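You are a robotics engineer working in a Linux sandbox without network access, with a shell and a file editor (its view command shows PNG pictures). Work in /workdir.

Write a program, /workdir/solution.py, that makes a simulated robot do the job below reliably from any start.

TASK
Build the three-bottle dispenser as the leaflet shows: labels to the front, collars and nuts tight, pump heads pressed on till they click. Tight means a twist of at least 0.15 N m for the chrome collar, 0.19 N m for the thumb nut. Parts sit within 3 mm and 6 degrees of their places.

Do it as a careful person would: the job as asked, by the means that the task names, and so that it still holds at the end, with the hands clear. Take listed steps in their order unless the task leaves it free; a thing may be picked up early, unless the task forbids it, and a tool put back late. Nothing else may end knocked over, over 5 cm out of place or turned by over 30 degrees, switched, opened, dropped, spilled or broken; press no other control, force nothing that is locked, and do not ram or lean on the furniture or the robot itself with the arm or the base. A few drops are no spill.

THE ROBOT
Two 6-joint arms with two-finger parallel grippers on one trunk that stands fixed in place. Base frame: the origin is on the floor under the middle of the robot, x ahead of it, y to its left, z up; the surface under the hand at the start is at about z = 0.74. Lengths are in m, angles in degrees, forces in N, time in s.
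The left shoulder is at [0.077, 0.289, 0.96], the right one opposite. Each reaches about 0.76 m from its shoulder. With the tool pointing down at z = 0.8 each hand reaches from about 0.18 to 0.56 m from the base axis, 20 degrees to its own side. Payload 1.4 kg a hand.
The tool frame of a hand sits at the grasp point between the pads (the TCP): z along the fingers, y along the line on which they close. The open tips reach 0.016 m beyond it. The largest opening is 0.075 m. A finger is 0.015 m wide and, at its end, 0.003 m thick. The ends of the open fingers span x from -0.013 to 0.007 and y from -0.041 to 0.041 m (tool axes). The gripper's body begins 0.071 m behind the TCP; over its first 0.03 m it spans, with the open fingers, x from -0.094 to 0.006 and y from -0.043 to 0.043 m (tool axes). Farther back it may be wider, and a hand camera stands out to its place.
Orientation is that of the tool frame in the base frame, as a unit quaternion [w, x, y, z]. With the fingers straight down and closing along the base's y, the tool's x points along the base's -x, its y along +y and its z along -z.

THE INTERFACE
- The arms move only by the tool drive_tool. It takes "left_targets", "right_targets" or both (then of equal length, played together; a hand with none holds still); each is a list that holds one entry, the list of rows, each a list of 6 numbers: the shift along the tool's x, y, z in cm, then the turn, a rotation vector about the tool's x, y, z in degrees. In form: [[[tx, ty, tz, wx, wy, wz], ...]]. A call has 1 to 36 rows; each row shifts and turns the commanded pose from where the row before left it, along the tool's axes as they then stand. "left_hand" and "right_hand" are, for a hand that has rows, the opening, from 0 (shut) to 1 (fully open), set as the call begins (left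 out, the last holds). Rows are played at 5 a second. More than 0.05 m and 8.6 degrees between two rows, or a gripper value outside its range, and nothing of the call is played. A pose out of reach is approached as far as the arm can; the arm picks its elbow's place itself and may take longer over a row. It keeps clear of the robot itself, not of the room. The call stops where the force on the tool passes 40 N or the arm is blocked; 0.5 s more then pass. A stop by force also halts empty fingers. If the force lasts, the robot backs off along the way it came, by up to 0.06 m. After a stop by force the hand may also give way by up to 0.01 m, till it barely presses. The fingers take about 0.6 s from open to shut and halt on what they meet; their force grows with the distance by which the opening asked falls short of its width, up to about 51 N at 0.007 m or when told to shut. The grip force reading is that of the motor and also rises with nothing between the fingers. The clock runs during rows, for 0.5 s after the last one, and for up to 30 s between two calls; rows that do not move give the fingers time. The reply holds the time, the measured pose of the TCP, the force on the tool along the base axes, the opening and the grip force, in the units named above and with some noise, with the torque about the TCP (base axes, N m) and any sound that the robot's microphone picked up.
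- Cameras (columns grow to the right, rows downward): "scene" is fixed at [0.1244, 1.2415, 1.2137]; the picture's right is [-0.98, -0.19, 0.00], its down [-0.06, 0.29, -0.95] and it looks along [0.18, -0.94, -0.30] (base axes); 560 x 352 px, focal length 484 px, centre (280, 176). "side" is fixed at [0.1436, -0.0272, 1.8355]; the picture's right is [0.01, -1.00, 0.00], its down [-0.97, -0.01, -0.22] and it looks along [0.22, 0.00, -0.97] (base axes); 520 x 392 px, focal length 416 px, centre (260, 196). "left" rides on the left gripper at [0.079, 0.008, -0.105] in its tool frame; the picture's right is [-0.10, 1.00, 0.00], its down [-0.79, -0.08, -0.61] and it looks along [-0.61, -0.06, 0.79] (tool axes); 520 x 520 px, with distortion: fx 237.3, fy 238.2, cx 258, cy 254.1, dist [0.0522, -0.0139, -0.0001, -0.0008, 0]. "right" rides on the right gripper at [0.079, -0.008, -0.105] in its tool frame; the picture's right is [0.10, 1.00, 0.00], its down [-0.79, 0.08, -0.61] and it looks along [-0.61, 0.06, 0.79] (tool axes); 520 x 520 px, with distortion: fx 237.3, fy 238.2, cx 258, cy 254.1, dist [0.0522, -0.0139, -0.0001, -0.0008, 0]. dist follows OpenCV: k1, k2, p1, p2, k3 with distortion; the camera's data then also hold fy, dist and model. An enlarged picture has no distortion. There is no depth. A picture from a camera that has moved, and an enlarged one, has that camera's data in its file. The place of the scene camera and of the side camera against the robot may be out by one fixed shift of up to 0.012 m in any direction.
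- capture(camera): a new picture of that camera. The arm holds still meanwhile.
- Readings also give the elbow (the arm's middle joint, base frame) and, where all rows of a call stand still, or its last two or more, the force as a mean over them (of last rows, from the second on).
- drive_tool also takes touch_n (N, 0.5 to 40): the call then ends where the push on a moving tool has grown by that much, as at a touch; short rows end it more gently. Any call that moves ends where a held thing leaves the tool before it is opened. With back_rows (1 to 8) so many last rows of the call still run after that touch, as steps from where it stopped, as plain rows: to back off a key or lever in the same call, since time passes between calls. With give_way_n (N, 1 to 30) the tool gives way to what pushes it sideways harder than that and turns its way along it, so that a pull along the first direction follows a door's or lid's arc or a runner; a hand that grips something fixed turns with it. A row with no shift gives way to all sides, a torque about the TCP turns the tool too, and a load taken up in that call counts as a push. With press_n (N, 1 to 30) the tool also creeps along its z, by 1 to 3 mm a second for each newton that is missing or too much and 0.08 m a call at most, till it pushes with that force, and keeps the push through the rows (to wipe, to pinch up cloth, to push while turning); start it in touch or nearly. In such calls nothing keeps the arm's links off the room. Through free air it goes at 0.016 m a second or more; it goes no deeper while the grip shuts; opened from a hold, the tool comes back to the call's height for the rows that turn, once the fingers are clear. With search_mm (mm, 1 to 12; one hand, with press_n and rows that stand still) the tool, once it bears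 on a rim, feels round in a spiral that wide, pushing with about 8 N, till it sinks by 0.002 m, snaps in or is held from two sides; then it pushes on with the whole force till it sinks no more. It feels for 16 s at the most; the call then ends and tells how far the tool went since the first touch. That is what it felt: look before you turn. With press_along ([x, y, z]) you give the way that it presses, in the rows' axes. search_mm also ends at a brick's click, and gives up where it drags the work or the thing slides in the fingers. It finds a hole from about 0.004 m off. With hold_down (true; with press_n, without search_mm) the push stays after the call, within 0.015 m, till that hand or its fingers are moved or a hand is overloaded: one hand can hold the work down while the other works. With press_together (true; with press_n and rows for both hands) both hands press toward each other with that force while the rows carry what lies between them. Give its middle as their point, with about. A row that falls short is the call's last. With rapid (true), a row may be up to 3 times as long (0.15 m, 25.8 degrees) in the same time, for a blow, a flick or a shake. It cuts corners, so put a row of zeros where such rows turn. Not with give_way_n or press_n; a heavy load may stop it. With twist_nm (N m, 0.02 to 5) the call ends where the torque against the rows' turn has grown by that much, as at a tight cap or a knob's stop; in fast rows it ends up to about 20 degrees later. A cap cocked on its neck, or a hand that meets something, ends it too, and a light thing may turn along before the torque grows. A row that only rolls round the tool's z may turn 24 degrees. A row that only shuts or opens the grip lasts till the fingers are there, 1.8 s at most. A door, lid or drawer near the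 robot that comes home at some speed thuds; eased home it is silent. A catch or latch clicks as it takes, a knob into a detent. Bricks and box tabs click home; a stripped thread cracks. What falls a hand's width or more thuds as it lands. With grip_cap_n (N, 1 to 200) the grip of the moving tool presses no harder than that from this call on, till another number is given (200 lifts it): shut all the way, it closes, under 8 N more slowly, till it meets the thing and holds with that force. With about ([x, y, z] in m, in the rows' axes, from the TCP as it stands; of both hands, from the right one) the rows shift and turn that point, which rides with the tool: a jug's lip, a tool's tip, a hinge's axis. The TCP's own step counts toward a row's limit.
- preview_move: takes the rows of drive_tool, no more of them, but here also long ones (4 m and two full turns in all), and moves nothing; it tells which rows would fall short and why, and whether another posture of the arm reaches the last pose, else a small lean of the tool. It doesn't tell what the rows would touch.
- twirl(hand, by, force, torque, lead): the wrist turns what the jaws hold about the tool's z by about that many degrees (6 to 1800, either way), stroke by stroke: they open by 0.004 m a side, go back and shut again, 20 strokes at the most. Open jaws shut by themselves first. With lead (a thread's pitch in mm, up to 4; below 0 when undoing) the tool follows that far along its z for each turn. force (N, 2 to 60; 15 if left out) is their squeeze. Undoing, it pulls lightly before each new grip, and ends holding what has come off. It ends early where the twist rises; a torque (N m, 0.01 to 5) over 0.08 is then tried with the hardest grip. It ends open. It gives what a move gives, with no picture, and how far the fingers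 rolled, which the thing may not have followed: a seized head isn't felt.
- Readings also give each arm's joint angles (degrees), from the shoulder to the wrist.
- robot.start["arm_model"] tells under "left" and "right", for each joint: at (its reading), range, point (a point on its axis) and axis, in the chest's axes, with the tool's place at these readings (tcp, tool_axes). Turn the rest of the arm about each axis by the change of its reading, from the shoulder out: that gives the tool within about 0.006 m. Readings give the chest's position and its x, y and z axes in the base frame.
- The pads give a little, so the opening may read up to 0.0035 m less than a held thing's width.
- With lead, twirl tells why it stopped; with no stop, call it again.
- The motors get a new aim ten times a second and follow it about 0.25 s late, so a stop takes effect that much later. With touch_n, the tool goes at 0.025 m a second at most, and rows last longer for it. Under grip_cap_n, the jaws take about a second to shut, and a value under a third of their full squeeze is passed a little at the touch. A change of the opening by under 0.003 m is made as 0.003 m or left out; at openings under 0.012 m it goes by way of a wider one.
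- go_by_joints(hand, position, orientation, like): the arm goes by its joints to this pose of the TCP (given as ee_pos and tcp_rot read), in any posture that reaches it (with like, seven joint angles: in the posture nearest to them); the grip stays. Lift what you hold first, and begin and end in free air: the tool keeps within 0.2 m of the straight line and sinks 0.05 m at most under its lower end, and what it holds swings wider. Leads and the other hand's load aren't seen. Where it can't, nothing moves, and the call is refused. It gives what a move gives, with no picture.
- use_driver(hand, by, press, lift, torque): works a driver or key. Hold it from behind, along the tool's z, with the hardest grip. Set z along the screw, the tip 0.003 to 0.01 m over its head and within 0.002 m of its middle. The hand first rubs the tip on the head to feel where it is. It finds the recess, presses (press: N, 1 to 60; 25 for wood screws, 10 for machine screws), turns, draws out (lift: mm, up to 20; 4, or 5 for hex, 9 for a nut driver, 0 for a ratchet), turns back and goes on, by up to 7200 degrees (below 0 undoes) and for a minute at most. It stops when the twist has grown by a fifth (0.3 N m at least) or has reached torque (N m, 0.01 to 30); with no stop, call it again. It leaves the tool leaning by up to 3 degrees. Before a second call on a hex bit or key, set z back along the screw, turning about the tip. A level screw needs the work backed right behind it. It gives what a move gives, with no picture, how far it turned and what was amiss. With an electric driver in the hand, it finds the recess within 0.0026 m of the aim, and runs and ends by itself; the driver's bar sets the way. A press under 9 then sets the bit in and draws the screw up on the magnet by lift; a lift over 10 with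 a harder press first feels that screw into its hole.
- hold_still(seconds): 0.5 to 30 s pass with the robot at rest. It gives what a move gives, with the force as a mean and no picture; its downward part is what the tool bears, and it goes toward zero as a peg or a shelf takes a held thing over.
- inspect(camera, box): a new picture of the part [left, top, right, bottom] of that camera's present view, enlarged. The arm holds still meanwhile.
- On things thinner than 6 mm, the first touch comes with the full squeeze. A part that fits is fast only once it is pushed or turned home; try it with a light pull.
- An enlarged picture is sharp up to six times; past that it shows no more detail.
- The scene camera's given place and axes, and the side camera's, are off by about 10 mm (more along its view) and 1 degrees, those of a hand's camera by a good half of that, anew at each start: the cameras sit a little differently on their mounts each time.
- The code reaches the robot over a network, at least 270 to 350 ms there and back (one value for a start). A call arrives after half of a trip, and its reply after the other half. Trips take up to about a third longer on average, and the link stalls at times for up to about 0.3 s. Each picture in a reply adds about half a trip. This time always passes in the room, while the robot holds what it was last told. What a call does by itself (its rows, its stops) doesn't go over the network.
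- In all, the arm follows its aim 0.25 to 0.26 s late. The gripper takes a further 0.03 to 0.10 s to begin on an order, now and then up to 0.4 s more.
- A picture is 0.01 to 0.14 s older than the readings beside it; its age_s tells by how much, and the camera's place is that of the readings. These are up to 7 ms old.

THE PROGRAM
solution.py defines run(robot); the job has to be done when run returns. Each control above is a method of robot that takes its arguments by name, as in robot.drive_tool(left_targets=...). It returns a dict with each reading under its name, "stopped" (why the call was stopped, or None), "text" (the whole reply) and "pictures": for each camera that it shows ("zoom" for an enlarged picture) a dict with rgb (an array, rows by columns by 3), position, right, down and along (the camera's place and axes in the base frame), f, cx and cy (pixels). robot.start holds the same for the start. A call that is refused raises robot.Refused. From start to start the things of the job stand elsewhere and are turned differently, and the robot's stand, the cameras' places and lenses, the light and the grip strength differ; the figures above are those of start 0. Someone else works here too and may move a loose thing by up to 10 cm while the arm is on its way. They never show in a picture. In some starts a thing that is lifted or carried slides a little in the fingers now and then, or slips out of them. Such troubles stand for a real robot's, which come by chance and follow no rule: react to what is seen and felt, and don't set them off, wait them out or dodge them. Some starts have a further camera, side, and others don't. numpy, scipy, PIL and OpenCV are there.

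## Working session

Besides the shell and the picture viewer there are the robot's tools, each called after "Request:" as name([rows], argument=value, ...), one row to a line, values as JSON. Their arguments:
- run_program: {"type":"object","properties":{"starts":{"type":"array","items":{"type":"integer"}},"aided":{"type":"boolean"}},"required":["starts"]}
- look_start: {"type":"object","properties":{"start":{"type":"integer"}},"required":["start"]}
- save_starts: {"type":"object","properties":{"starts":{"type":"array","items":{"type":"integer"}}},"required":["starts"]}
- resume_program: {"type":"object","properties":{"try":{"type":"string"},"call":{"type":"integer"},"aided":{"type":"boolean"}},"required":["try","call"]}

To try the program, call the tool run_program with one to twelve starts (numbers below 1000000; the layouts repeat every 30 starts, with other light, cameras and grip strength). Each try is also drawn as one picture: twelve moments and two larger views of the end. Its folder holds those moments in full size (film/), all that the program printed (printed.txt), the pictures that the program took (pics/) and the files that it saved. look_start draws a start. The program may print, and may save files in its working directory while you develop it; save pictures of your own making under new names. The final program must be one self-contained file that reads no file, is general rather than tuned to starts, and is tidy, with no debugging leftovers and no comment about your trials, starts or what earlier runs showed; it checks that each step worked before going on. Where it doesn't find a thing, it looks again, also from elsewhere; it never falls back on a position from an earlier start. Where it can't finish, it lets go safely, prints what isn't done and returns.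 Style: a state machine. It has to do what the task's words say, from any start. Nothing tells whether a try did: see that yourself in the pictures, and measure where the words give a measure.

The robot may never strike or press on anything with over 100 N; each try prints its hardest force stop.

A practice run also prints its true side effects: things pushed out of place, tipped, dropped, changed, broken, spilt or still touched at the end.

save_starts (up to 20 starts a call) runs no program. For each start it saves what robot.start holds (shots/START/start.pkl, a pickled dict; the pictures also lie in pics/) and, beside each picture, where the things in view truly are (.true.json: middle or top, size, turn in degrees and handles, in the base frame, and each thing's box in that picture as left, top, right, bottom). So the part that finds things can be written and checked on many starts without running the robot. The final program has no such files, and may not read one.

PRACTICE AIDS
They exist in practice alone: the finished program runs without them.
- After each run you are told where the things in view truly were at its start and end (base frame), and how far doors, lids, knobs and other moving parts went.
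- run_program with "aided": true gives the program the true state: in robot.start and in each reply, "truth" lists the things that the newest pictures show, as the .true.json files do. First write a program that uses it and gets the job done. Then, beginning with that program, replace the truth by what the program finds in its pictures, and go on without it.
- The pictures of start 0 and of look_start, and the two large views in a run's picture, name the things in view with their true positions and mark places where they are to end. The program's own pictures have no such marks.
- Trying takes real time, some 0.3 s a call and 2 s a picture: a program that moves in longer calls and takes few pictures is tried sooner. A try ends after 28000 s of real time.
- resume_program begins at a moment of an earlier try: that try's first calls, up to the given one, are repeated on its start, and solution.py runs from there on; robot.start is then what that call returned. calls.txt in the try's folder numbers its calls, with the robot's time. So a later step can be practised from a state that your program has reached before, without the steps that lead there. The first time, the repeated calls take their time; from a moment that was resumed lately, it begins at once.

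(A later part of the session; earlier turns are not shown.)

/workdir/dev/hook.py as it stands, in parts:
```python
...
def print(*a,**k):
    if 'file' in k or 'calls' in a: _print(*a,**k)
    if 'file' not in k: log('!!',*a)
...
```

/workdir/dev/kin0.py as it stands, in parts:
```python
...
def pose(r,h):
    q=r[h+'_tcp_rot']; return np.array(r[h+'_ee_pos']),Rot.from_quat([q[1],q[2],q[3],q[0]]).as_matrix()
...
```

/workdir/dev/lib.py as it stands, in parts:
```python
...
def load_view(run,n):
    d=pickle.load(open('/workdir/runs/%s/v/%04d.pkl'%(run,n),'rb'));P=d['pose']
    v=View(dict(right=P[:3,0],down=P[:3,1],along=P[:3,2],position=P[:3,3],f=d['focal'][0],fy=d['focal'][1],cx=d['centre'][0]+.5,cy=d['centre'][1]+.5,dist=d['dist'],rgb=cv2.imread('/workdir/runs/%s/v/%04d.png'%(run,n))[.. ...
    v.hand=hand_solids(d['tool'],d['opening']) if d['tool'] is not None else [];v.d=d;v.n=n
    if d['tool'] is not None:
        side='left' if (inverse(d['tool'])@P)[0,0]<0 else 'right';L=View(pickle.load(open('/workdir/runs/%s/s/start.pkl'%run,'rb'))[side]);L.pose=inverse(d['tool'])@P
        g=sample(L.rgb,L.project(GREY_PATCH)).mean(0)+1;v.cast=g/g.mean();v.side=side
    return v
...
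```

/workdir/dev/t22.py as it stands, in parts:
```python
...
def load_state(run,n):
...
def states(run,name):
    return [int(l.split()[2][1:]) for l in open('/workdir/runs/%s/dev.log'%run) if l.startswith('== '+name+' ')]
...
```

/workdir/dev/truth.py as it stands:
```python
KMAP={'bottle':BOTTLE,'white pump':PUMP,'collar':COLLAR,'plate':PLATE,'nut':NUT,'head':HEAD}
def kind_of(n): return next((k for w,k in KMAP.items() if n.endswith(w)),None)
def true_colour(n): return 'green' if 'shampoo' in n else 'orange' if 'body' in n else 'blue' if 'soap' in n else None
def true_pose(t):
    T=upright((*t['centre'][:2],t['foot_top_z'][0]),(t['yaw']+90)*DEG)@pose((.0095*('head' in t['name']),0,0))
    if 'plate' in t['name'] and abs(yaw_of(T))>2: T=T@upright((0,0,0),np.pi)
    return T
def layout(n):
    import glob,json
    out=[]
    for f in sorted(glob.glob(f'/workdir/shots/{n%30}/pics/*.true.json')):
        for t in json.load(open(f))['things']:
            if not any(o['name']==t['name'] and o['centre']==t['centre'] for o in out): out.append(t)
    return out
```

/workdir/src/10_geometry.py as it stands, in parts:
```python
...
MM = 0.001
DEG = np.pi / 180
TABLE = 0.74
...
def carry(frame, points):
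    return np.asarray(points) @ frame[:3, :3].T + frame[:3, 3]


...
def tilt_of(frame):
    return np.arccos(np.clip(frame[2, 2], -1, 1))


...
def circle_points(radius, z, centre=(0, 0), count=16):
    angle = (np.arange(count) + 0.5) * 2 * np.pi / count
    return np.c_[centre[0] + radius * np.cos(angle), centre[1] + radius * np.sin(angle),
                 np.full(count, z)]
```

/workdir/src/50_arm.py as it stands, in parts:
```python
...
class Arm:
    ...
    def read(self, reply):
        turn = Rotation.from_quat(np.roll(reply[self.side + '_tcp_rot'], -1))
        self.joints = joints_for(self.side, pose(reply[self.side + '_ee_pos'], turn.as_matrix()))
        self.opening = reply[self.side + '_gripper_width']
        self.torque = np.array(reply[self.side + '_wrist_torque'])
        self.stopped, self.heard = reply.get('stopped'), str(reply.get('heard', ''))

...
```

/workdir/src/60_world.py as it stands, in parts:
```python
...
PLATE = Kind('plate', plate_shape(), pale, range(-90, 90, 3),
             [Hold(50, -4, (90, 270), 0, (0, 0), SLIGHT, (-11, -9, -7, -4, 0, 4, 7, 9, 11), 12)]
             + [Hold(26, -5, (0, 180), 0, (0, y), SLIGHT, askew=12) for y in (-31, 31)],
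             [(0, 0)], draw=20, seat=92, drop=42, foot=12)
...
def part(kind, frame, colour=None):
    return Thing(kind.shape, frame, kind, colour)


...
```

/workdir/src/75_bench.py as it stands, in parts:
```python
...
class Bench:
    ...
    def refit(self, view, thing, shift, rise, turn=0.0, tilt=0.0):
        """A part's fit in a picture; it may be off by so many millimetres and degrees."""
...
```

```bash
cd /workdir && cat src/30_vision* && cat dev/t51.py dev/t47.py dev/hook.py && ls runs | tail -12
```

```text
# -------------------------------------------------------------------------------- vision

def sample(image, pixels):
    """The image's values at these pixels (an array of any shape, by 2); zero outside of it."""
    flat = pixels.reshape(-1, 2).astype(np.float32)
    padded = np.resize(flat, (len(flat) // 512 + 1, 512, 2))
    values = cv2.remap(image, padded, None, cv2.INTER_LINEAR).reshape(-1, *image.shape[2:])
    return values[:len(flat)].reshape(pixels.shape[:-1] + image.shape[2:])


def hidden(eye, points, bodies):
    """Which points the bodies, each a pose and a list of solids, hide from the eye."""
    covered = np.zeros(len(points), bool)
    for frame, solids in bodies:
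        back = inverse(frame)
        for solid in solids:
            covered |= solid.entry(carry(back, eye), carry(back, points), 0.7 * MM) < 1
    return covered


class View:
    """A picture with its lens. Its pose is the camera's as read, until the arm corrects it."""

    def __init__(self, picture):
        axes = np.array([picture['right'], picture['down'], picture['along']]).T
        self.pose = pose(picture['position'], Rotation.from_matrix(axes).as_matrix())
        self.focal = np.array([picture['f'], picture.get('fy', picture['f'])])
        self.centre = np.array([picture['cx'], picture['cy']]) - 0.5
        self.dist = np.array(picture.get('dist', np.zeros(5)), float)
        self.rgb = np.ascontiguousarray(picture['rgb'])
        self.size = np.array(self.rgb.shape[1::-1])
        self.light = cv2.GaussianBlur((self.rgb.astype(np.float32) / 255) ** 2, (0, 0), 0.7)
        self.hand = []                  # the solids of the hand that carries the camera
        self.cast = np.ones(3)          # how grey comes out

    def project(self, points):
        local = carry(inverse(self.pose), points)
        depth = np.maximum(local[..., 2], 1e-3)
        x, y = local[..., 0] / depth, local[..., 1] / depth
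        square = np.minimum(x * x + y * y, 3)
        k1, k2, p1, p2 = self.dist[:4]
        gain = 1 + k1 * square + k2 * square ** 2
        return np.stack([x * gain + 2 * p1 * x * y + p2 * (square + 2 * x * x),
                         y * gain + 2 * p2 * x * y + p1 * (square + 2 * y * y)],
                        -1) * self.focal + self.centre

    def rays(self, pixels):
        """Directions through these pixels, in the camera's own axes."""
        flat = ((np.array(pixels, float) - self.centre) / self.focal).reshape(-1, 1, 2)
        flat = cv2.undistortPoints(flat, np.eye(3), self.dist).reshape(-1, 2)
        return np.c_[flat, np.ones(len(flat))]

    def sees(self, points, others=()):
        """Which points lie in the picture, clear of the hand and of the other things."""
        pixels = self.project(points)
        inside = ((pixels > 4) & (pixels < self.size - 5)).all(1)
        return inside & ~hidden(self.pose[:3, 3], points, [*self.hand, *others])

    def scale(self, point):
        """Pixels to the metre at that point."""
        return self.focal[0] / max(carry(inverse(self.pose), point)[2], 0.02)


class Edges:
    """What a picture shows across the outline of a shape at a given pose."""

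    def __init__(self, view, shape, frame, pivot, others, reach):
        local = shape.outline(carry(inverse(frame), view.pose[:3, 3]))
        points, along = carry(frame, local[:, :3]), local[:, 3:] @ frame[:3, :3].T
        seen = view.sees(points, others)
        self.share = seen.mean()
        self.local, points, along = local[seen, :3], points[seen], along[seen]
        self.pixels = view.project(points)
        slopes = np.stack([view.project(points + axis * 1e-5) - self.pixels
                           for axis in np.eye(3)], -1) / 1e-5
        tangent = np.einsum('nij,nj->ni', slopes, along)
        tangent /= np.linalg.norm(tangent, axis=1, keepdims=True) + 1e-9
        normal = tangent[:, ::-1] * [1, -1]
        push = np.einsum('ni,nij->nj', normal, slopes)
        self.jacobian = np.c_[push, np.cross(points - pivot, push)]
        self.noise = np.hypot(0.35, 0.12 * MM * np.linalg.norm(push, axis=1))
        self.offsets = np.arange(-int(reach) - 2, int(reach) + 2.1, 0.5)
        across = self.pixels[:, None] + self.offsets[:, None] * normal[:, None]
        profile = sum(sample(view.light, across + side * tangent[:, None])
                      for side in (-1.5, 0, 1.5)) / 3
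        self.offsets = self.offsets[2:-2]
        change = profile[:, 4:] - profile[:, :-4]
        self.slope = np.linalg.norm(change, axis=2)
        self.contrast = np.linalg.norm(change / (profile[:, 4:] + profile[:, :-4] + 0.03), axis=2)

    def scores(self, twists, slack):
        """How well the outline would lie on edges after each of these small moves."""
        strength = (self.contrast / (self.contrast + 0.15)).astype(np.float32)
        strength = cv2.dilate(strength, np.ones((1, 2 * int(slack) + 1)))
        strength = cv2.GaussianBlur(strength, (4 * int(slack) + 3, 1), 0)
        index = np.round((twists @ self.jacobian.T - self.offsets[0]) * 2).astype(int)
        index = np.clip(index, 0, len(self.offsets) - 1)
        return strength[np.arange(len(strength)), index].sum(1)

    def nearest(self, reach):
        """For each point, the offset of the edge beside it and whether it is distinct."""
        slope = self.slope
        peak = (slope[:, 1:-1] >= slope[:, :-2]) & (slope[:, 1:-1] > slope[:, 2:])
        merit = peak * np.sqrt(self.contrast[:, 1:-1]) * np.exp(
            -0.5 * (self.offsets[1:-1] / reach) ** 2)
        rows, best = np.arange(len(slope)), merit.argmax(1) + 1
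        before, top, after = (slope[rows, best + shift] for shift in (-1, 0, 1))
        offset = self.offsets[best] + 0.25 * (before - after) / np.minimum(
            before - 2 * top + after, -1e-9)
        return offset, (merit.max(1) > 0) & (self.contrast[rows, best] > 0.045)


class Fit:
    """The pose of a shape that puts its outline on the edges in a picture.

    spread holds, as columns, the moves (shift and turn about the pivot) by which the guess may
    be off, each one standard deviation long. quality is the share of the visible outline that
    found its edge.
    """

    def __init__(self, view, shape, guess, spread, others=(), pivot=None):
        self.view, self.shape, self.guess, self.others = view, shape, guess, others
        self.spread = np.diag(spread) if np.ndim(spread) == 1 else spread
        self.spread = self.spread[:, self.spread.any(0)]
        self.pivot = guess[:3, 3] if pivot is None else pivot
        self.pose, self.quality, self.share, self.count = guess, 0.0, 0.0, 0
        self.amounts = np.zeros(self.spread.shape[1])
        edges = self.edges(2)
        if len(edges.local) < 12:
            return
        width = np.percentile(np.linalg.norm(edges.jacobian @ self.spread, axis=1), 85)
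        self.search(1.5 * width)
        self.search(min(1.5 * width, 9 * np.median(edges.noise)))
        self.refine()

    def edges(self, reach):
        twist = self.spread @ self.amounts
        self.pose = pose(twist[:3]) @ about(self.pivot, twist[3:]) @ self.guess
        return Edges(self.view, self.shape, self.pose, self.pivot + twist[:3], self.others, reach)

    def search(self, width):
        """Tries many moves of about this many pixels, and narrows down on the best."""
        edges, size = self.edges(min(2.4 * width + 3, 110)), len(self.amounts)
        slope, random = edges.jacobian @ self.spread, np.random.default_rng(0)
        best, count = np.zeros((1, size)), len(slope)
        if not count:
            return
        for share in (1, 0.35, 0.2, 0.12, 0.07):
            scatter = np.linalg.cholesky(np.linalg.inv(
                2 * slope.T @ slope / count / (share * width) ** 2 + np.eye(size) / 4))
            pool = np.repeat(best, 1000 // len(best), 0)
            pool += random.normal(size=pool.shape) @ scatter.T * random.random((len(pool), 1))
            score = edges.scores(pool @ self.spread.T, 0.3 * share * width) / count
            score -= 0.004 * ((pool + self.amounts) ** 2).sum(1)
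            best = pool[np.argsort(-score)[:25]]
        self.amounts = self.amounts + best[0]

    def refine(self):
        for loose in (6, 4, 3, 2, 1.5, 1.5):
            edges = self.edges(12)
            if len(edges.local) < 12:
                self.quality = 0.0
                return
            offset, distinct = edges.nearest(1 + loose * np.median(edges.noise))
            slope = edges.jacobian @ self.spread
            change = np.zeros(len(self.amounts))
            for _ in range(4):
                miss = (offset - slope @ change) / edges.noise
                weight = distinct / edges.noise ** 2 / (1 + (miss / loose) ** 2) ** 2 / 4
                normal = slope.T @ (weight[:, None] * slope) + np.eye(len(change))
                change = np.linalg.solve(normal, slope.T @ (weight * offset) - self.amounts)
            self.amounts = self.amounts + change
        self.information = edges.jacobian.T @ (weight[:, None] * edges.jacobian)
        self.matched = distinct & (np.abs(miss) < 2.5)
        self.local, self.share = edges.local, edges.share
        self.quality, self.count = self.matched.mean(), self.matched.sum()
        self.twist = self.spread @ self.amounts
        self.edges(2)


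def fingertip(light, expected, inward, scale):
    """The pixel of a fingertip's inner corner, or None if it does not stand out clearly."""
    reach, fine = int(16 * MM * scale), 8
    corner = np.maximum(expected.round().astype(int) - reach, 0)
    patch = light[corner[1]:corner[1] + 2 * reach, corner[0]:corner[0] + 2 * reach]
    patch = cv2.resize(patch, None, fx=fine, fy=fine, interpolation=cv2.INTER_CUBIC)
    dark, bright = np.percentile(patch[-fine:], 5), np.median(patch)
    labels = cv2.connectedComponents((patch < 0.6 * dark + 0.4 * bright).astype(np.uint8))[1]
    rows, columns = np.nonzero(labels == labels[-1, patch[-1].argmin()])
    across = columns[rows == rows.min() + int(1.5 * MM * scale * fine)]
    if rows.min() == 0 or not len(across) or not 3.2 < np.ptp(across) / fine / scale / MM < 5:
        return None
    edge = inward * ((inward * across).max() + 0.5)
    return corner + (np.array([edge + 0.5, rows.min()]) / fine - 0.5)


# accepted strays: picture + qualities
exec(open('/workdir/dev/t22.py').read().split("if __name__")[0])
import os
ims=[]
for run in sys.argv[2:]:
    ch=states(run,'choose');first=ch[0]
    for s in states(run,'search'):
        if s<=first: continue
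        e=min([c for c in ch if c>s],default=None)
        if e is None or not os.path.exists('/workdir/runs/%s/v/%04d.pkl'%(run,e)): continue
        b=load_state(run,s);kind=b.job.kind
        if kind.name not in sys.argv[1]: continue
        ns=[n for n in range(s+1,e+1) if os.path.exists('/workdir/runs/%s/v/%04d.pkl'%(run,n))][-3:]
        V=[load_view(run,n) for n in ns];F=[[f for f in v.d['fits'] if f['shape']==kind.name] for v in V]
        k=min(map(len,F))
        if not k: print(run,e,'none');continue
        F=[f[-k:] for f in F];i=np.argmax([sum(f[i]['quality'] for f in F) for i in range(k)]);T=F[-1][i]['pose'];c=carry(T,kind.middle)
        st=[t for v in V for t in v.d['truth'] if kind_of(t['name']) is kind]
        print(run[4:],e,kind.name,(carry(inverse(b.stand.pose),c)/MM).round(),'tilt%.0f'%(tilt_of(T)/DEG),[round(float(f[i]['quality']),2) for f in F],'truth',min([(round(np.linalg.norm(c-t['centre'])*1000),t['tilt']) for t in st],default=None))
        im=overlay(V[0],pts=carry(F[0][i]['pose'],kind.shape.outline(carry(inverse(T),V[0].pose[:3,3]))[:,:3]));im=cv2.resize(im,(180,180),interpolation=cv2.INTER_AREA);cv2.putText(im,run[9:]+':%d'%e,(2,12),0,.45,(255,255,0));ims.append(im)
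save('/tmp/m.png',ims,8)
# stray detection on all saved views of past searches: RUN...
exec(open('/workdir/dev/t22.py').read().split("if __name__")[0])
import os
tot=np.zeros(4)
for run in sys.argv[1:]:
    ch=states(run,'choose');first=ch[0]
    for s in states(run,'search'):
        if s<=first: continue
        e=min([c for c in ch if c>s],default=None)
        if e is None: continue
        try: b,a=load_state(run,s),load_state(run,e)
        except Exception as x: print(run,s,x);continue
        kind=b.job.kind
        if kind is BOTTLE and run[:3]=='027' and s>200: continue
        new=[t for t in a.loose if t.kind is kind and all(np.linalg.norm(t.pose[:3,3]-o.pose[:3,3])>.008 for o in b.loose)]
        if run=='028_start2' and s>740: new=[part(HEAD,load_view(run,759).d['fits'][-1]['pose'])]
        if not new: continue
        T=new[0].pose;c=carry(T,kind.middle);out=''
        for n in [n for n in range(s+1,min(e,s+62)+1) if os.path.exists('/workdir/runs/%s/v/%04d.pkl'%(run,n))]:
            v=load_view(run,n);eye=v.pose[:3,3];d=v.pose[:3,:3]@v.rays([v.size/2])[0];m=eye+d*(TABLE+.01-eye[2])/d[2]
            if v.sees(new[0].points(),b.bodies()).mean()<.9: continue
            wide=v.size[0]/v.scale(c);reach=.2 if wide>.38 else .12 if wide>np.linalg.norm(np.ptp(kind.points,axis=0))*2.6 else .02
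            if np.abs(m-c)[:2].max()>reach-.003: continue
            t0=time.time();r=apart(b.strays(Scan(v,m,reach,1.5*MM),kind))
            near=[i for i,t in enumerate(r) if np.linalg.norm(carry(t.pose,kind.middle)-c)<.015]
            good=near and r[near[0]].pose[:3,2]@T[:3,2]>.9
            out+=' %d%s:%s/%d'%(n,{.2:'W',.12:'M',.02:'c'}[reach],(str(near[0])+('' if good else '~')) if near else '-',len(r));tot+=[1,bool(near) and near[0]<2,bool(good),time.time()-t0]
        print(run,s,kind.name,'tilt%.0f'%(tilt_of(T)/DEG),out,flush=True)
print(tot)

# ============================== DEV HOOK ==============================
import pickle,io,os,sys,time,traceback,json
np.set_printoptions(precision=1,suppress=True,linewidth=200)
exec(open('/workdir/dev/truth.py').read())
U6=np.r_[[MM]*3,[DEG]*3]
class Dev: n=0;pic=0;t=0;truth=[];builder=None;last=None;logf=None;tag='';quiet=False
def log(*a):
    if Dev.logf is None: Dev.logf=open('dev.log','w')
    print(*a,file=Dev.logf,flush=True)
class Spy:
    def __init__(s,robot): s.r=robot;s.start=robot.start;s.Refused=robot.Refused;s.note(robot.start)
    def note(s,r):
        Dev.t=r.get('time',Dev.t)
        if 'truth' in r: Dev.truth=r['truth']
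    def __getattr__(s,name):
        def call(**kw):
            r=getattr(s.r,name)(**kw);Dev.n+=1;s.note(r)
            if 'left_ee_pos' in r:
                Dev.last=r
                h=kw.get('hand') or ('left' if 'left_targets' in kw else 'right')
                rows=np.array(kw.get(h+'_targets',[[[0]*6]])[0])
                extra=' '.join('%s=%.3g'%(k.split('_')[0] if 'hand' not in k else 'open',v) for k,v in kw.items() if 'targets' not in k and isinstance(v,(int,float)))
                new={k:v for k,v in r.items() if k not in('stopped','time','text','pictures','truth','chest position','chest axes') and not k.startswith(('left','right','stopped'))}
                odd=[l for l in r['text'].split('\n') if l.split(':')[0] not in r and l.strip()]
                log(' #%d %.0fs %s n%d'%(Dev.n,Dev.t,h[0],len(rows)),rows[:,:3].sum(0)*10,extra,'F',np.array(r.get(h+'_mean force',r[h+'_force'])),'T',r[h+'_wrist_torque'],'w%.1f f%.0f'%(r[h+'_gripper_width']*1e3,r[h+'_finger_force']),(r['stopped'] or '').split(';')[0].replace(' (%s hand)'%h,'')[8:],new or '',' / '.join(odd)[:300])
            return r
        return call
def shape_name(sh):
    for k in KMAP.values():
        if k.shape is sh: return k.name
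    return next(k for k,v in globals().items() if v is sh)
def overlay(v,fits=(),sc=1):
    im=cv2.resize(v.rgb,None,fx=sc,fy=sc,interpolation=cv2.INTER_CUBIC)
    for f in fits:
        if f.quality>0:
            for u,m in zip(v.project(carry(f.pose,f.local)),f.matched):
                if abs(u).max()<5000: cv2.circle(im,tuple(np.round(((u+.5)*sc-.5)*16).astype(int)),14,(0,255,255) if m else (255,0,0),-1,cv2.LINE_AA,4)
    return im
_view=View.__init__
def _v(s,p): _view(s,p);s.n=Dev.n;s.fits=[]
View.__init__=_v
_look=Arm.look
def _l(s,*a,**k):
    v=_look(s,*a,**k);os.makedirs('v',exist_ok=True);cv2.imwrite('v/%04d.png'%v.n,v.rgb[...,::-1]);dumpview(v);return v
Arm.look=_l
def dumpview(v):
    pickle.dump(dict(pose=v.pose,focal=v.focal,centre=v.centre,dist=v.dist,tool=v.hand[0][0] if v.hand else None,opening=np.linalg.norm(v.hand[1][0][:3,3]-v.hand[2][0][:3,3]) if v.hand else 0,truth=Dev.truth,state=Dev.tag,
        fits=[dict(shape=shape_name(f.shape),guess=f.guess,spread=f.spread,pivot=f.pivot,pose=f.pose,quality=f.quality,others=[(T,next((shape_name(t.shape) for t in Dev.builder.things() if t.shape.solids is s),None)) for T,s in f.others]) for f in v.fits]),open('v/%04d.pkl'%v.n,'wb'))
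def versus_truth(name,T):
    c=[(np.linalg.norm(true_pose(t)[:3,3]-T[:3,3]),i) for i,t in enumerate(Dev.truth) if (kind_of(t['name']) or Dev).__dict__.get('name')==name]
    if not c or min(c)[0]>.03: return ''
    t=Dev.truth[min(c)[1]];P=true_pose(t)
    return 'vs truth %s yaw %.0f (tilt %s)'%((T[:3,3]-P[:3,3])/MM,wrap(yaw_of(T)-yaw_of(P))/DEG if name in('bottle','head','plate') else 0,t['tilt'])
_fit=Fit.__init__
def _f(s,view,*a,**k):
    _fit(s,view,*a,**k)
    if Dev.quiet: return
    if sys._getframe(1).f_code.co_name=='fit_after':
        Dev.slides+=1
        if Dev.slides==1: Dev.best=s.quality
        elif s.quality<Dev.best+.07: return
        else: Dev.best=s.quality-.07+1e-3;log('  slide:')
    view.fits.append(s);name=shape_name(s.shape);st=Dev.builder.stand
    log('  v%d %s q%.2f n%d sh%.2f d'%(view.n,name,s.quality,s.count,s.share),getattr(s,'twist',np.zeros(6))/U6,'at',carry(inverse(st.pose),s.pose[:3,3])/MM if st else '','tilt%.1f yaw%.1f'%(tilt_of(s.pose)/DEG,yaw_of(s.pose)/DEG),versus_truth(name,s.pose))
    os.makedirs('v',exist_ok=True);cv2.imwrite('v/%04d.jpg'%view.n,overlay(view,view.fits)[...,::-1]);dumpview(view)
Fit.__init__=_f
_tips=Calibration.learn_fingertips
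def _t(s,v,o):
    ok=_tips(s,v,o);log('  tips',ok,carry(inverse(step(s.values[s.MOUNT]))@inverse(s.mount),FINGERTIP)/MM);return ok
Calibration.learn_fingertips=_t
class P(pickle.Pickler):
    def persistent_id(s,o):
        if isinstance(o,Spy): return 'robot'
        if isinstance(o,Shape): return 'shape:'+shape_name(o)
        if isinstance(o,View): return 'view:'+('left' if o is Dev.builder.arms[0].lens else 'right' if o is Dev.builder.arms[1].lens else '')
        if o is FINGERTIPS: return 'g:FINGERTIPS'
        if isinstance(o,Hold): return next('hold:%s.%d'%(k.name.upper(),(k.holds+PINCHES[k]).index(o)) for k in KINDS if o in k.holds+PINCHES[k])
        if isinstance(o,Kind): return 'g:'+o.name.upper()
        if isinstance(o,type) and globals().get(o.__name__) is o and o.__module__==Builder.__module__: return 'g:'+o.__name__
def restore(f,robot,n):
    st=pickle.load(open(os.path.dirname(f)+'/start.pkl','rb'))
    class Un(pickle.Unpickler):
        def persistent_load(s,i):
            if i=='robot':return robot
            k,v=i.split(':')
            if k=='view':return View(st[v]) if v else None
            if k=='hold':K=globals()[v.split('.')[0]];return (K.holds+PINCHES[K])[int(v.split('.')[1])]
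            if k=='shape':return globals()[v] if v.isupper() else globals()[v.upper()].shape
            return globals()[v]
    return Un(open(f,'rb')).load(),st
_spot=spot_parts
def spot_parts(scan,*a):
    Dev.quiet=True
    try: r=_spot(scan,*a)
    finally: Dev.quiet=False
    if r: log('  v%d found'%scan.view.n,[(t.kind.name,t.colour or '',round(t.merit),(t.pose[:2,3]/MM).round().tolist(),round(tilt_of(t.pose)/DEG)) for t in r])
    return r
_check=Bench.check_load
def _c(s,*a):
    Dev.slides=0
    return _check(s,*a)
Bench.check_load=_c
_print=print
def print(*a,**k):
    if 'file' in k or 'calls' in a: _print(*a,**k)
    if 'file' not in k: log('!!',*a)
def run(robot):
    robot=Spy(robot);os.makedirs('s',exist_ok=True)
    if RESUME:
        b,st=restore('/workdir/runs/%s/s/%04d.pkl'%RESUME,robot,RESUME[1]);Dev.n=RESUME[1]
    else: b=Builder(robot);st={h:robot.start['pictures'][h] for h in SHOULDERS}
    pickle.dump(st,open('s/start.pkl','wb'));Dev.builder=b;t0=time.time()
    try:
        while b.state:
            with open('s/%04d.pkl'%Dev.n,'wb') as f:P(f).dump(b)
            j=b.job;Dev.tag=str(b.state)
            log('== %s @%d %.0fs real%.0f'%(b.state,Dev.n,Dev.t,time.time()-t0),*((j.kind.name,round(j.along*1e3)) if j else ()),*(('%s pitch/roll %s az%.0f'%(b.plan.arm.side,b.plan.hold.leans[b.plan.row]/DEG,AZIMUTHS[b.plan.column]/DEG),'seat' if b.plan.seated else 'STOPOVER','cost%.1f'%b.plan.cost) if b.state=='approach' else ()))
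            if experiment(b): break
            b.advance()
    except Exception: log(traceback.format_exc());print(traceback.format_exc()[-600:])
    print('calls',Dev.n,'time',Dev.t,'real %.0f'%(time.time()-t0))
027_start15
027_start17
027_start3
027_start9
028_start15
028_start17
028_start2
028_start3
029_start0
029_start13
029_start4
029_start7
```

```bash
cd /workdir && cat dev/t22.py dev/lib.py dev/truth.py dev/exp_drop.py; tail -12 dev/exp.py
```

```text
exec(open('/workdir/dev/lib.py').read())
import time
src=open('/workdir/dev/hook.py').read()
def load_state(run,n):
    st=pickle.load(open('/workdir/runs/%s/s/start.pkl'%run,'rb'))
    class Un(pickle.Unpickler):
        def persistent_load(s,i):
            if i=='robot':return None
            k,v=i.split(':')
            if k=='view':return View(st[v]) if v else None
            if k=='hold':K=globals()[v.split('.')[0]];return (K.holds+PINCHES[K])[int(v.split('.')[1])]
            if k=='shape':return globals()[v] if v.isupper() else globals()[v.upper()].shape
            return globals()[v]
    return Un(open('/workdir/runs/%s/s/%04d.pkl'%(run,n),'rb')).load()
def states(run,name):
    return [int(l.split()[2][1:]) for l in open('/workdir/runs/%s/dev.log'%run) if l.startswith('== '+name+' ')]
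if __name__=='__main__':
  for run in sys.argv[1:]:
    for n in states(run,'bring')[:15]:
        b=load_state(run,n)
        if b.state!='bring': continue
        b.follow_load();t0=time.time();arm=b.arm
        down=max(0,b.load.pose[2,3]-b.plan.origin[2,3]-b.load.kind.draw);arm.aim=arm.posture(lifted(arm.tool,-down))
        try: p=route(arm,lifted(b.aim(b.plan.drop+.006),RISE),hand_points(arm.opening),carry(b.held,b.load.kind.points),b.things(b.load))
        except Trouble as e: print(run,n,b.load.kind.name,e);continue
        P=np.array([(arm.calibration.tool(j)@b.held)[:3,3] for j in p])
        print(n,b.load.kind.name,'%.1fs'%(time.time()-t0),' '.join('%d'%z for z in (P[:,2]-TABLE)/MM),'gap %.0f'%(min(t.gap(carry(arm.calibration.tool(j),np.vstack([hand_points(arm.opening),carry(b.held,b.load.kind.points)]))) for j in p for t in b.things(b.load))/MM))
import glob,pickle,sys,json
for _f in sorted(glob.glob('/workdir/src/*.py')): exec(compile(open(_f).read(),_f,'exec'))
np.set_printoptions(precision=2,suppress=True,linewidth=170)
def overlay(v,fits=(),sc=1,pts=None):
    im=cv2.resize(v.rgb,None,fx=sc,fy=sc,interpolation=cv2.INTER_CUBIC)
    def dot(u,c):
        if abs(u).max()<5000: cv2.circle(im,tuple(np.round(((u+.5)*sc-.5)*16).astype(int)),16,c,-1,cv2.LINE_AA,4)
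    for f in fits:
        if f.quality>0:
            for u,m in zip(v.project(carry(f.pose,f.local)),f.matched): dot(u,(0,255,255) if m else (255,0,0))
    if pts is not None:
        for u in v.project(pts): dot(u,(255,0,255))
    return im
def save(f,ims,cols):
    h=max(i.shape[0] for i in ims);w=max(i.shape[1] for i in ims);M=np.zeros((h*((len(ims)+cols-1)//cols),w*cols,3),np.uint8)
    for k,i in enumerate(ims): M[k//cols*h:k//cols*h+i.shape[0],k%cols*w:k%cols*w+i.shape[1]]=i
    cv2.imwrite(f,M[...,::-1])
def load_view(run,n):
    d=pickle.load(open('/workdir/runs/%s/v/%04d.pkl'%(run,n),'rb'));P=d['pose']
    v=View(dict(right=P[:3,0],down=P[:3,1],along=P[:3,2],position=P[:3,3],f=d['focal'][0],fy=d['focal'][1],cx=d['centre'][0]+.5,cy=d['centre'][1]+.5,dist=d['dist'],rgb=cv2.imread('/workdir/runs/%s/v/%04d.png'%(run,n))[...,::-1]))
    v.hand=hand_solids(d['tool'],d['opening']) if d['tool'] is not None else [];v.d=d;v.n=n
    if d['tool'] is not None:
        side='left' if (inverse(d['tool'])@P)[0,0]<0 else 'right';L=View(pickle.load(open('/workdir/runs/%s/s/start.pkl'%run,'rb'))[side]);L.pose=inverse(d['tool'])@P
        g=sample(L.rgb,L.project(GREY_PATCH)).mean(0)+1;v.cast=g/g.mean();v.side=side
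    return v
exec(open('/workdir/dev/truth.py').read())
KMAP={'bottle':BOTTLE,'white pump':PUMP,'collar':COLLAR,'plate':PLATE,'nut':NUT,'head':HEAD}
def kind_of(n): return next((k for w,k in KMAP.items() if n.endswith(w)),None)
def true_colour(n): return 'green' if 'shampoo' in n else 'orange' if 'body' in n else 'blue' if 'soap' in n else None
def true_pose(t):
    T=upright((*t['centre'][:2],t['foot_top_z'][0]),(t['yaw']+90)*DEG)@pose((.0095*('head' in t['name']),0,0))
    if 'plate' in t['name'] and abs(yaw_of(T))>2: T=T@upright((0,0,0),np.pi)
    return T
def layout(n):
    import glob,json
    out=[]
    for f in sorted(glob.glob(f'/workdir/shots/{n%30}/pics/*.true.json')):
        for t in json.load(open(f))['things']:
            if not any(o['name']==t['name'] and o['centre']==t['centre'] for o in out): out.append(t)
    return out
# deliberate practice drops: DROPS maps (kind name, along) -> (share of the way, extra tilt in degrees)
def experiment(b): return Dev.t>5000 or (b.state=='choose' and not any((j.kind.name,round(j.along*1e3)) in DROPS for j in b.open_jobs()) and b.job)
_bring=Builder.bring;dropped=set()
def x_bring(s):
    key=(s.job.kind.name,round(s.job.along*1e3))
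    if key in DROPS and s.job.tries==1 and key not in dropped:
        dropped.add(key);share,tilt=DROPS[key];arm=s.arm
        way=route(arm,lifted(s.aim(s.plan.drop+.006),RISE),hand_points(arm.opening),carry(s.held,s.load.kind.points),s.things(s.load))
        arm.follow(way[:int(len(way)*share)])
        if tilt:
            c=[arm.tool@step(np.array([0,0,0,0,t*DEG,0])) for t in(tilt,-tilt)]
            arm.move(lifted(min(c,key=lambda T:min(strain(arm.posture(T)),50)+crowding(carry(lifted(T,.03),OPEN_HAND),s.things(s.load),4*MM)),.03*(s.load.kind is not BOTTLE)))
        arm.grip(.07);arm.grip(0);s.follow_load();log('!! DROP at',(carry(inverse(s.stand.pose),s.load.pose[:3,3])/MM).round())
        raise Trouble('dropped')
    return _bring(s)
Builder.bring=x_bring
def x_give_up(s):
    log('!! GAVE UP',s.job);s.troubles=0;s.load=s.plan=None
    s.furniture+=[t for t in s.loose if fallen(t.pose)];s.loose=[t for t in s.loose if not fallen(t.pose)]
    s.jobs=[j for j in s.jobs if j is not s.job and not(j.along==s.job.along and j.thing is None and j.kind in(PUMP,COLLAR,HEAD) and s.job.kind in(BOTTLE,PUMP))]
    return 'choose'
Builder.give_up=x_give_up
        arm.grip(.07);arm.grip(0);s.follow_load();log('!! DROP at',(carry(inverse(s.stand.pose),s.load.pose[:3,3])/MM).round())
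        raise Trouble('dropped')
    return _bring(s)
Builder.bring=x_bring
def x_give_up(s):
    log('!! GAVE UP',s.job);s.troubles=0;s.load=s.plan=None
    s.furniture+=[t for t in s.loose if fallen(t.pose)];s.loose=[t for t in s.loose if not fallen(t.pose)]
    s.jobs=[j for j in s.jobs if j is not s.job and not(j.along==s.job.along and j.thing is None and j.kind in(PUMP,COLLAR,HEAD) and s.job.kind in(BOTTLE,PUMP))]
    return 'choose'
Builder.give_up=x_give_up
_r=np.random.default_rng(os.getpid()+int(time.time()*1000)%100000)
DROPS={(k,a):(_r.uniform(.25,.85),_r.choice(t)) for k,As,t in (('bottle',(62,0,-62),(0,40,40)),('pump',(0,),(0,)),('collar',(62,0,-62),(0,50)),('plate',(0,),(0,)),('nut',(116,-116),(0,50)),('head',(62,0,-62),(0,50))) for a in As}
```

```bash
cd /workdir && cat > dev/t52.py <<'E'
# dataset of examine calls
exec(open('/workdir/dev/t22.py').read().split("if __name__")[0])
import os
def cases(runs):
    for run in runs:
        S=states(run,'search');groups=[]
        for f in sorted(glob.glob('/workdir/runs/%s/v/*.pkl'%run)):
            n=int(f[-8:-4]);d=pickle.load(open(f,'rb'))
            if d['state']!='search' or not d['fits']: continue
            g=d['fits'][-1]['guess']
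            if groups and np.allclose(groups[-1][0],g): groups[-1][1].append((n,d))
            else: groups.append((g,[(n,d)]))
        for g,vs in groups:
            k=min(len(d['fits']) for n,d in vs)
            while k>1 and not all(np.allclose(d['fits'][-k]['guess'],vs[0][1]['fits'][-k]['guess']) and d['fits'][-k]['shape']==d['fits'][-1]['shape'] for n,d in vs): k-=1
            kind=globals()[vs[0][1]['fits'][-1]['shape'].upper()]
            yield run,max(s for s in S if s<vs[0][0]),kind,[n for n,d in vs],[f['guess'] for f in vs[0][1]['fits'][-k:]],[t for n,d in vs for t in d['truth'] if kind_of(t['name']) is kind]
if __name__=='__main__':
    out=[]
    for run,s,kind,ns,G,tr in cases(sys.argv[1:]):
        try: b=load_state(run,s)
        except Exception as e: print(run,s,e);continue
        V=[load_view(run,n) for n in ns];R=[]
        for g in G:
            t=part(kind,g);F=[b.refit(v,t,2,2,2) for v in V]
            R.append((sum(f.quality*f.share for f in F)/(sum(f.share for f in F)+.35),t,F))
        m,t,F=max(R,key=lambda r:r[0]);c=carry(t.pose,kind.middle)
        d=min([round(np.linalg.norm(c-x['centre'])*1000) for x in tr],default=999)
        # displaced fits
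        far=.55*np.ptp(kind.points,axis=0).min() if kind is not PLATE else .012
        D=[]
        for o in circle_points(max(far,.009),0,count=8):
            u=part(kind,pose(o)@t.pose);Fo=[b.refit(v,u,1,1,2) for v in V];D.append(sum(f.quality*f.share for f in Fo)/(sum(f.share for f in Fo)+.35))
        P=np.array([carry(f.pose,kind.middle) for f in F if f.share>.3] or [c])
        print(run[:3]+run[9:],ns[0],kind.name,'tilt%.0f'%(tilt_of(t.pose)/DEG),'z%.0f'%((c[2]-TABLE)/MM),'d',d,'m%.2f'%m,'q',' '.join('%.0f/%.0f'%(f.quality*100,f.share*10) for f in F),'null %.2f %.2f'%(max(D),np.mean(D)),'sc%.1f'%(np.linalg.norm(P-P.mean(0),axis=1).max()/MM),flush=True)
E
export OMP_NUM_THREADS=1; ls runs | tr '\n' ' '; (python3 dev/t52.py 029_start0 029_start4 027_start15 027_start17 > /tmp/a.txt 2>&1 &  python3 dev/t52.py 029_start7 029_start13 027_start3 027_start9 028_start2 > /tmp/b.txt 2>&1; wait); cat /tmp/a.txt /tmp/b.txt | awk '$8>="m0.55"' | sort -k3,3 -k8,8 | cut -c1-110
```

```text
002_start0 003_start0 004_start0 005_start0 006_start0 007_start1 008_start1 009_start1 010_start1 011_start0 012_start0 013_start0 014_start0 015_start0 016_start2 016_start3 016_start4 016_start5 016_start6 016_start7 017_start2 017_start3 017_start4 017_start5 018_start0 018_start1 018_start3 018_start4 019_start10 019_start11 019_start2 019_start5 019_start6 019_start7 019_start8 019_start9 020_start5 020_start6 020_start7 020_start8 021_start5 022_start10 022_start11 022_start12 022_start13 022_start6 022_start7 022_start8 022_start9 023_start12 023_start14 023_start6 023_start8 024_start8 025_start1 025_start16 025_start2 025_start6 026_start2 027_start15 027_start17 027_start3 027_start9 028_start15 028_start17 028_start2 028_start3 029_start0 029_start13 029_start4 029_start7 
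Still running in the background as job /tmp/bash_jobs.1000/9a8c33e4b8ae (pid 4837).
```

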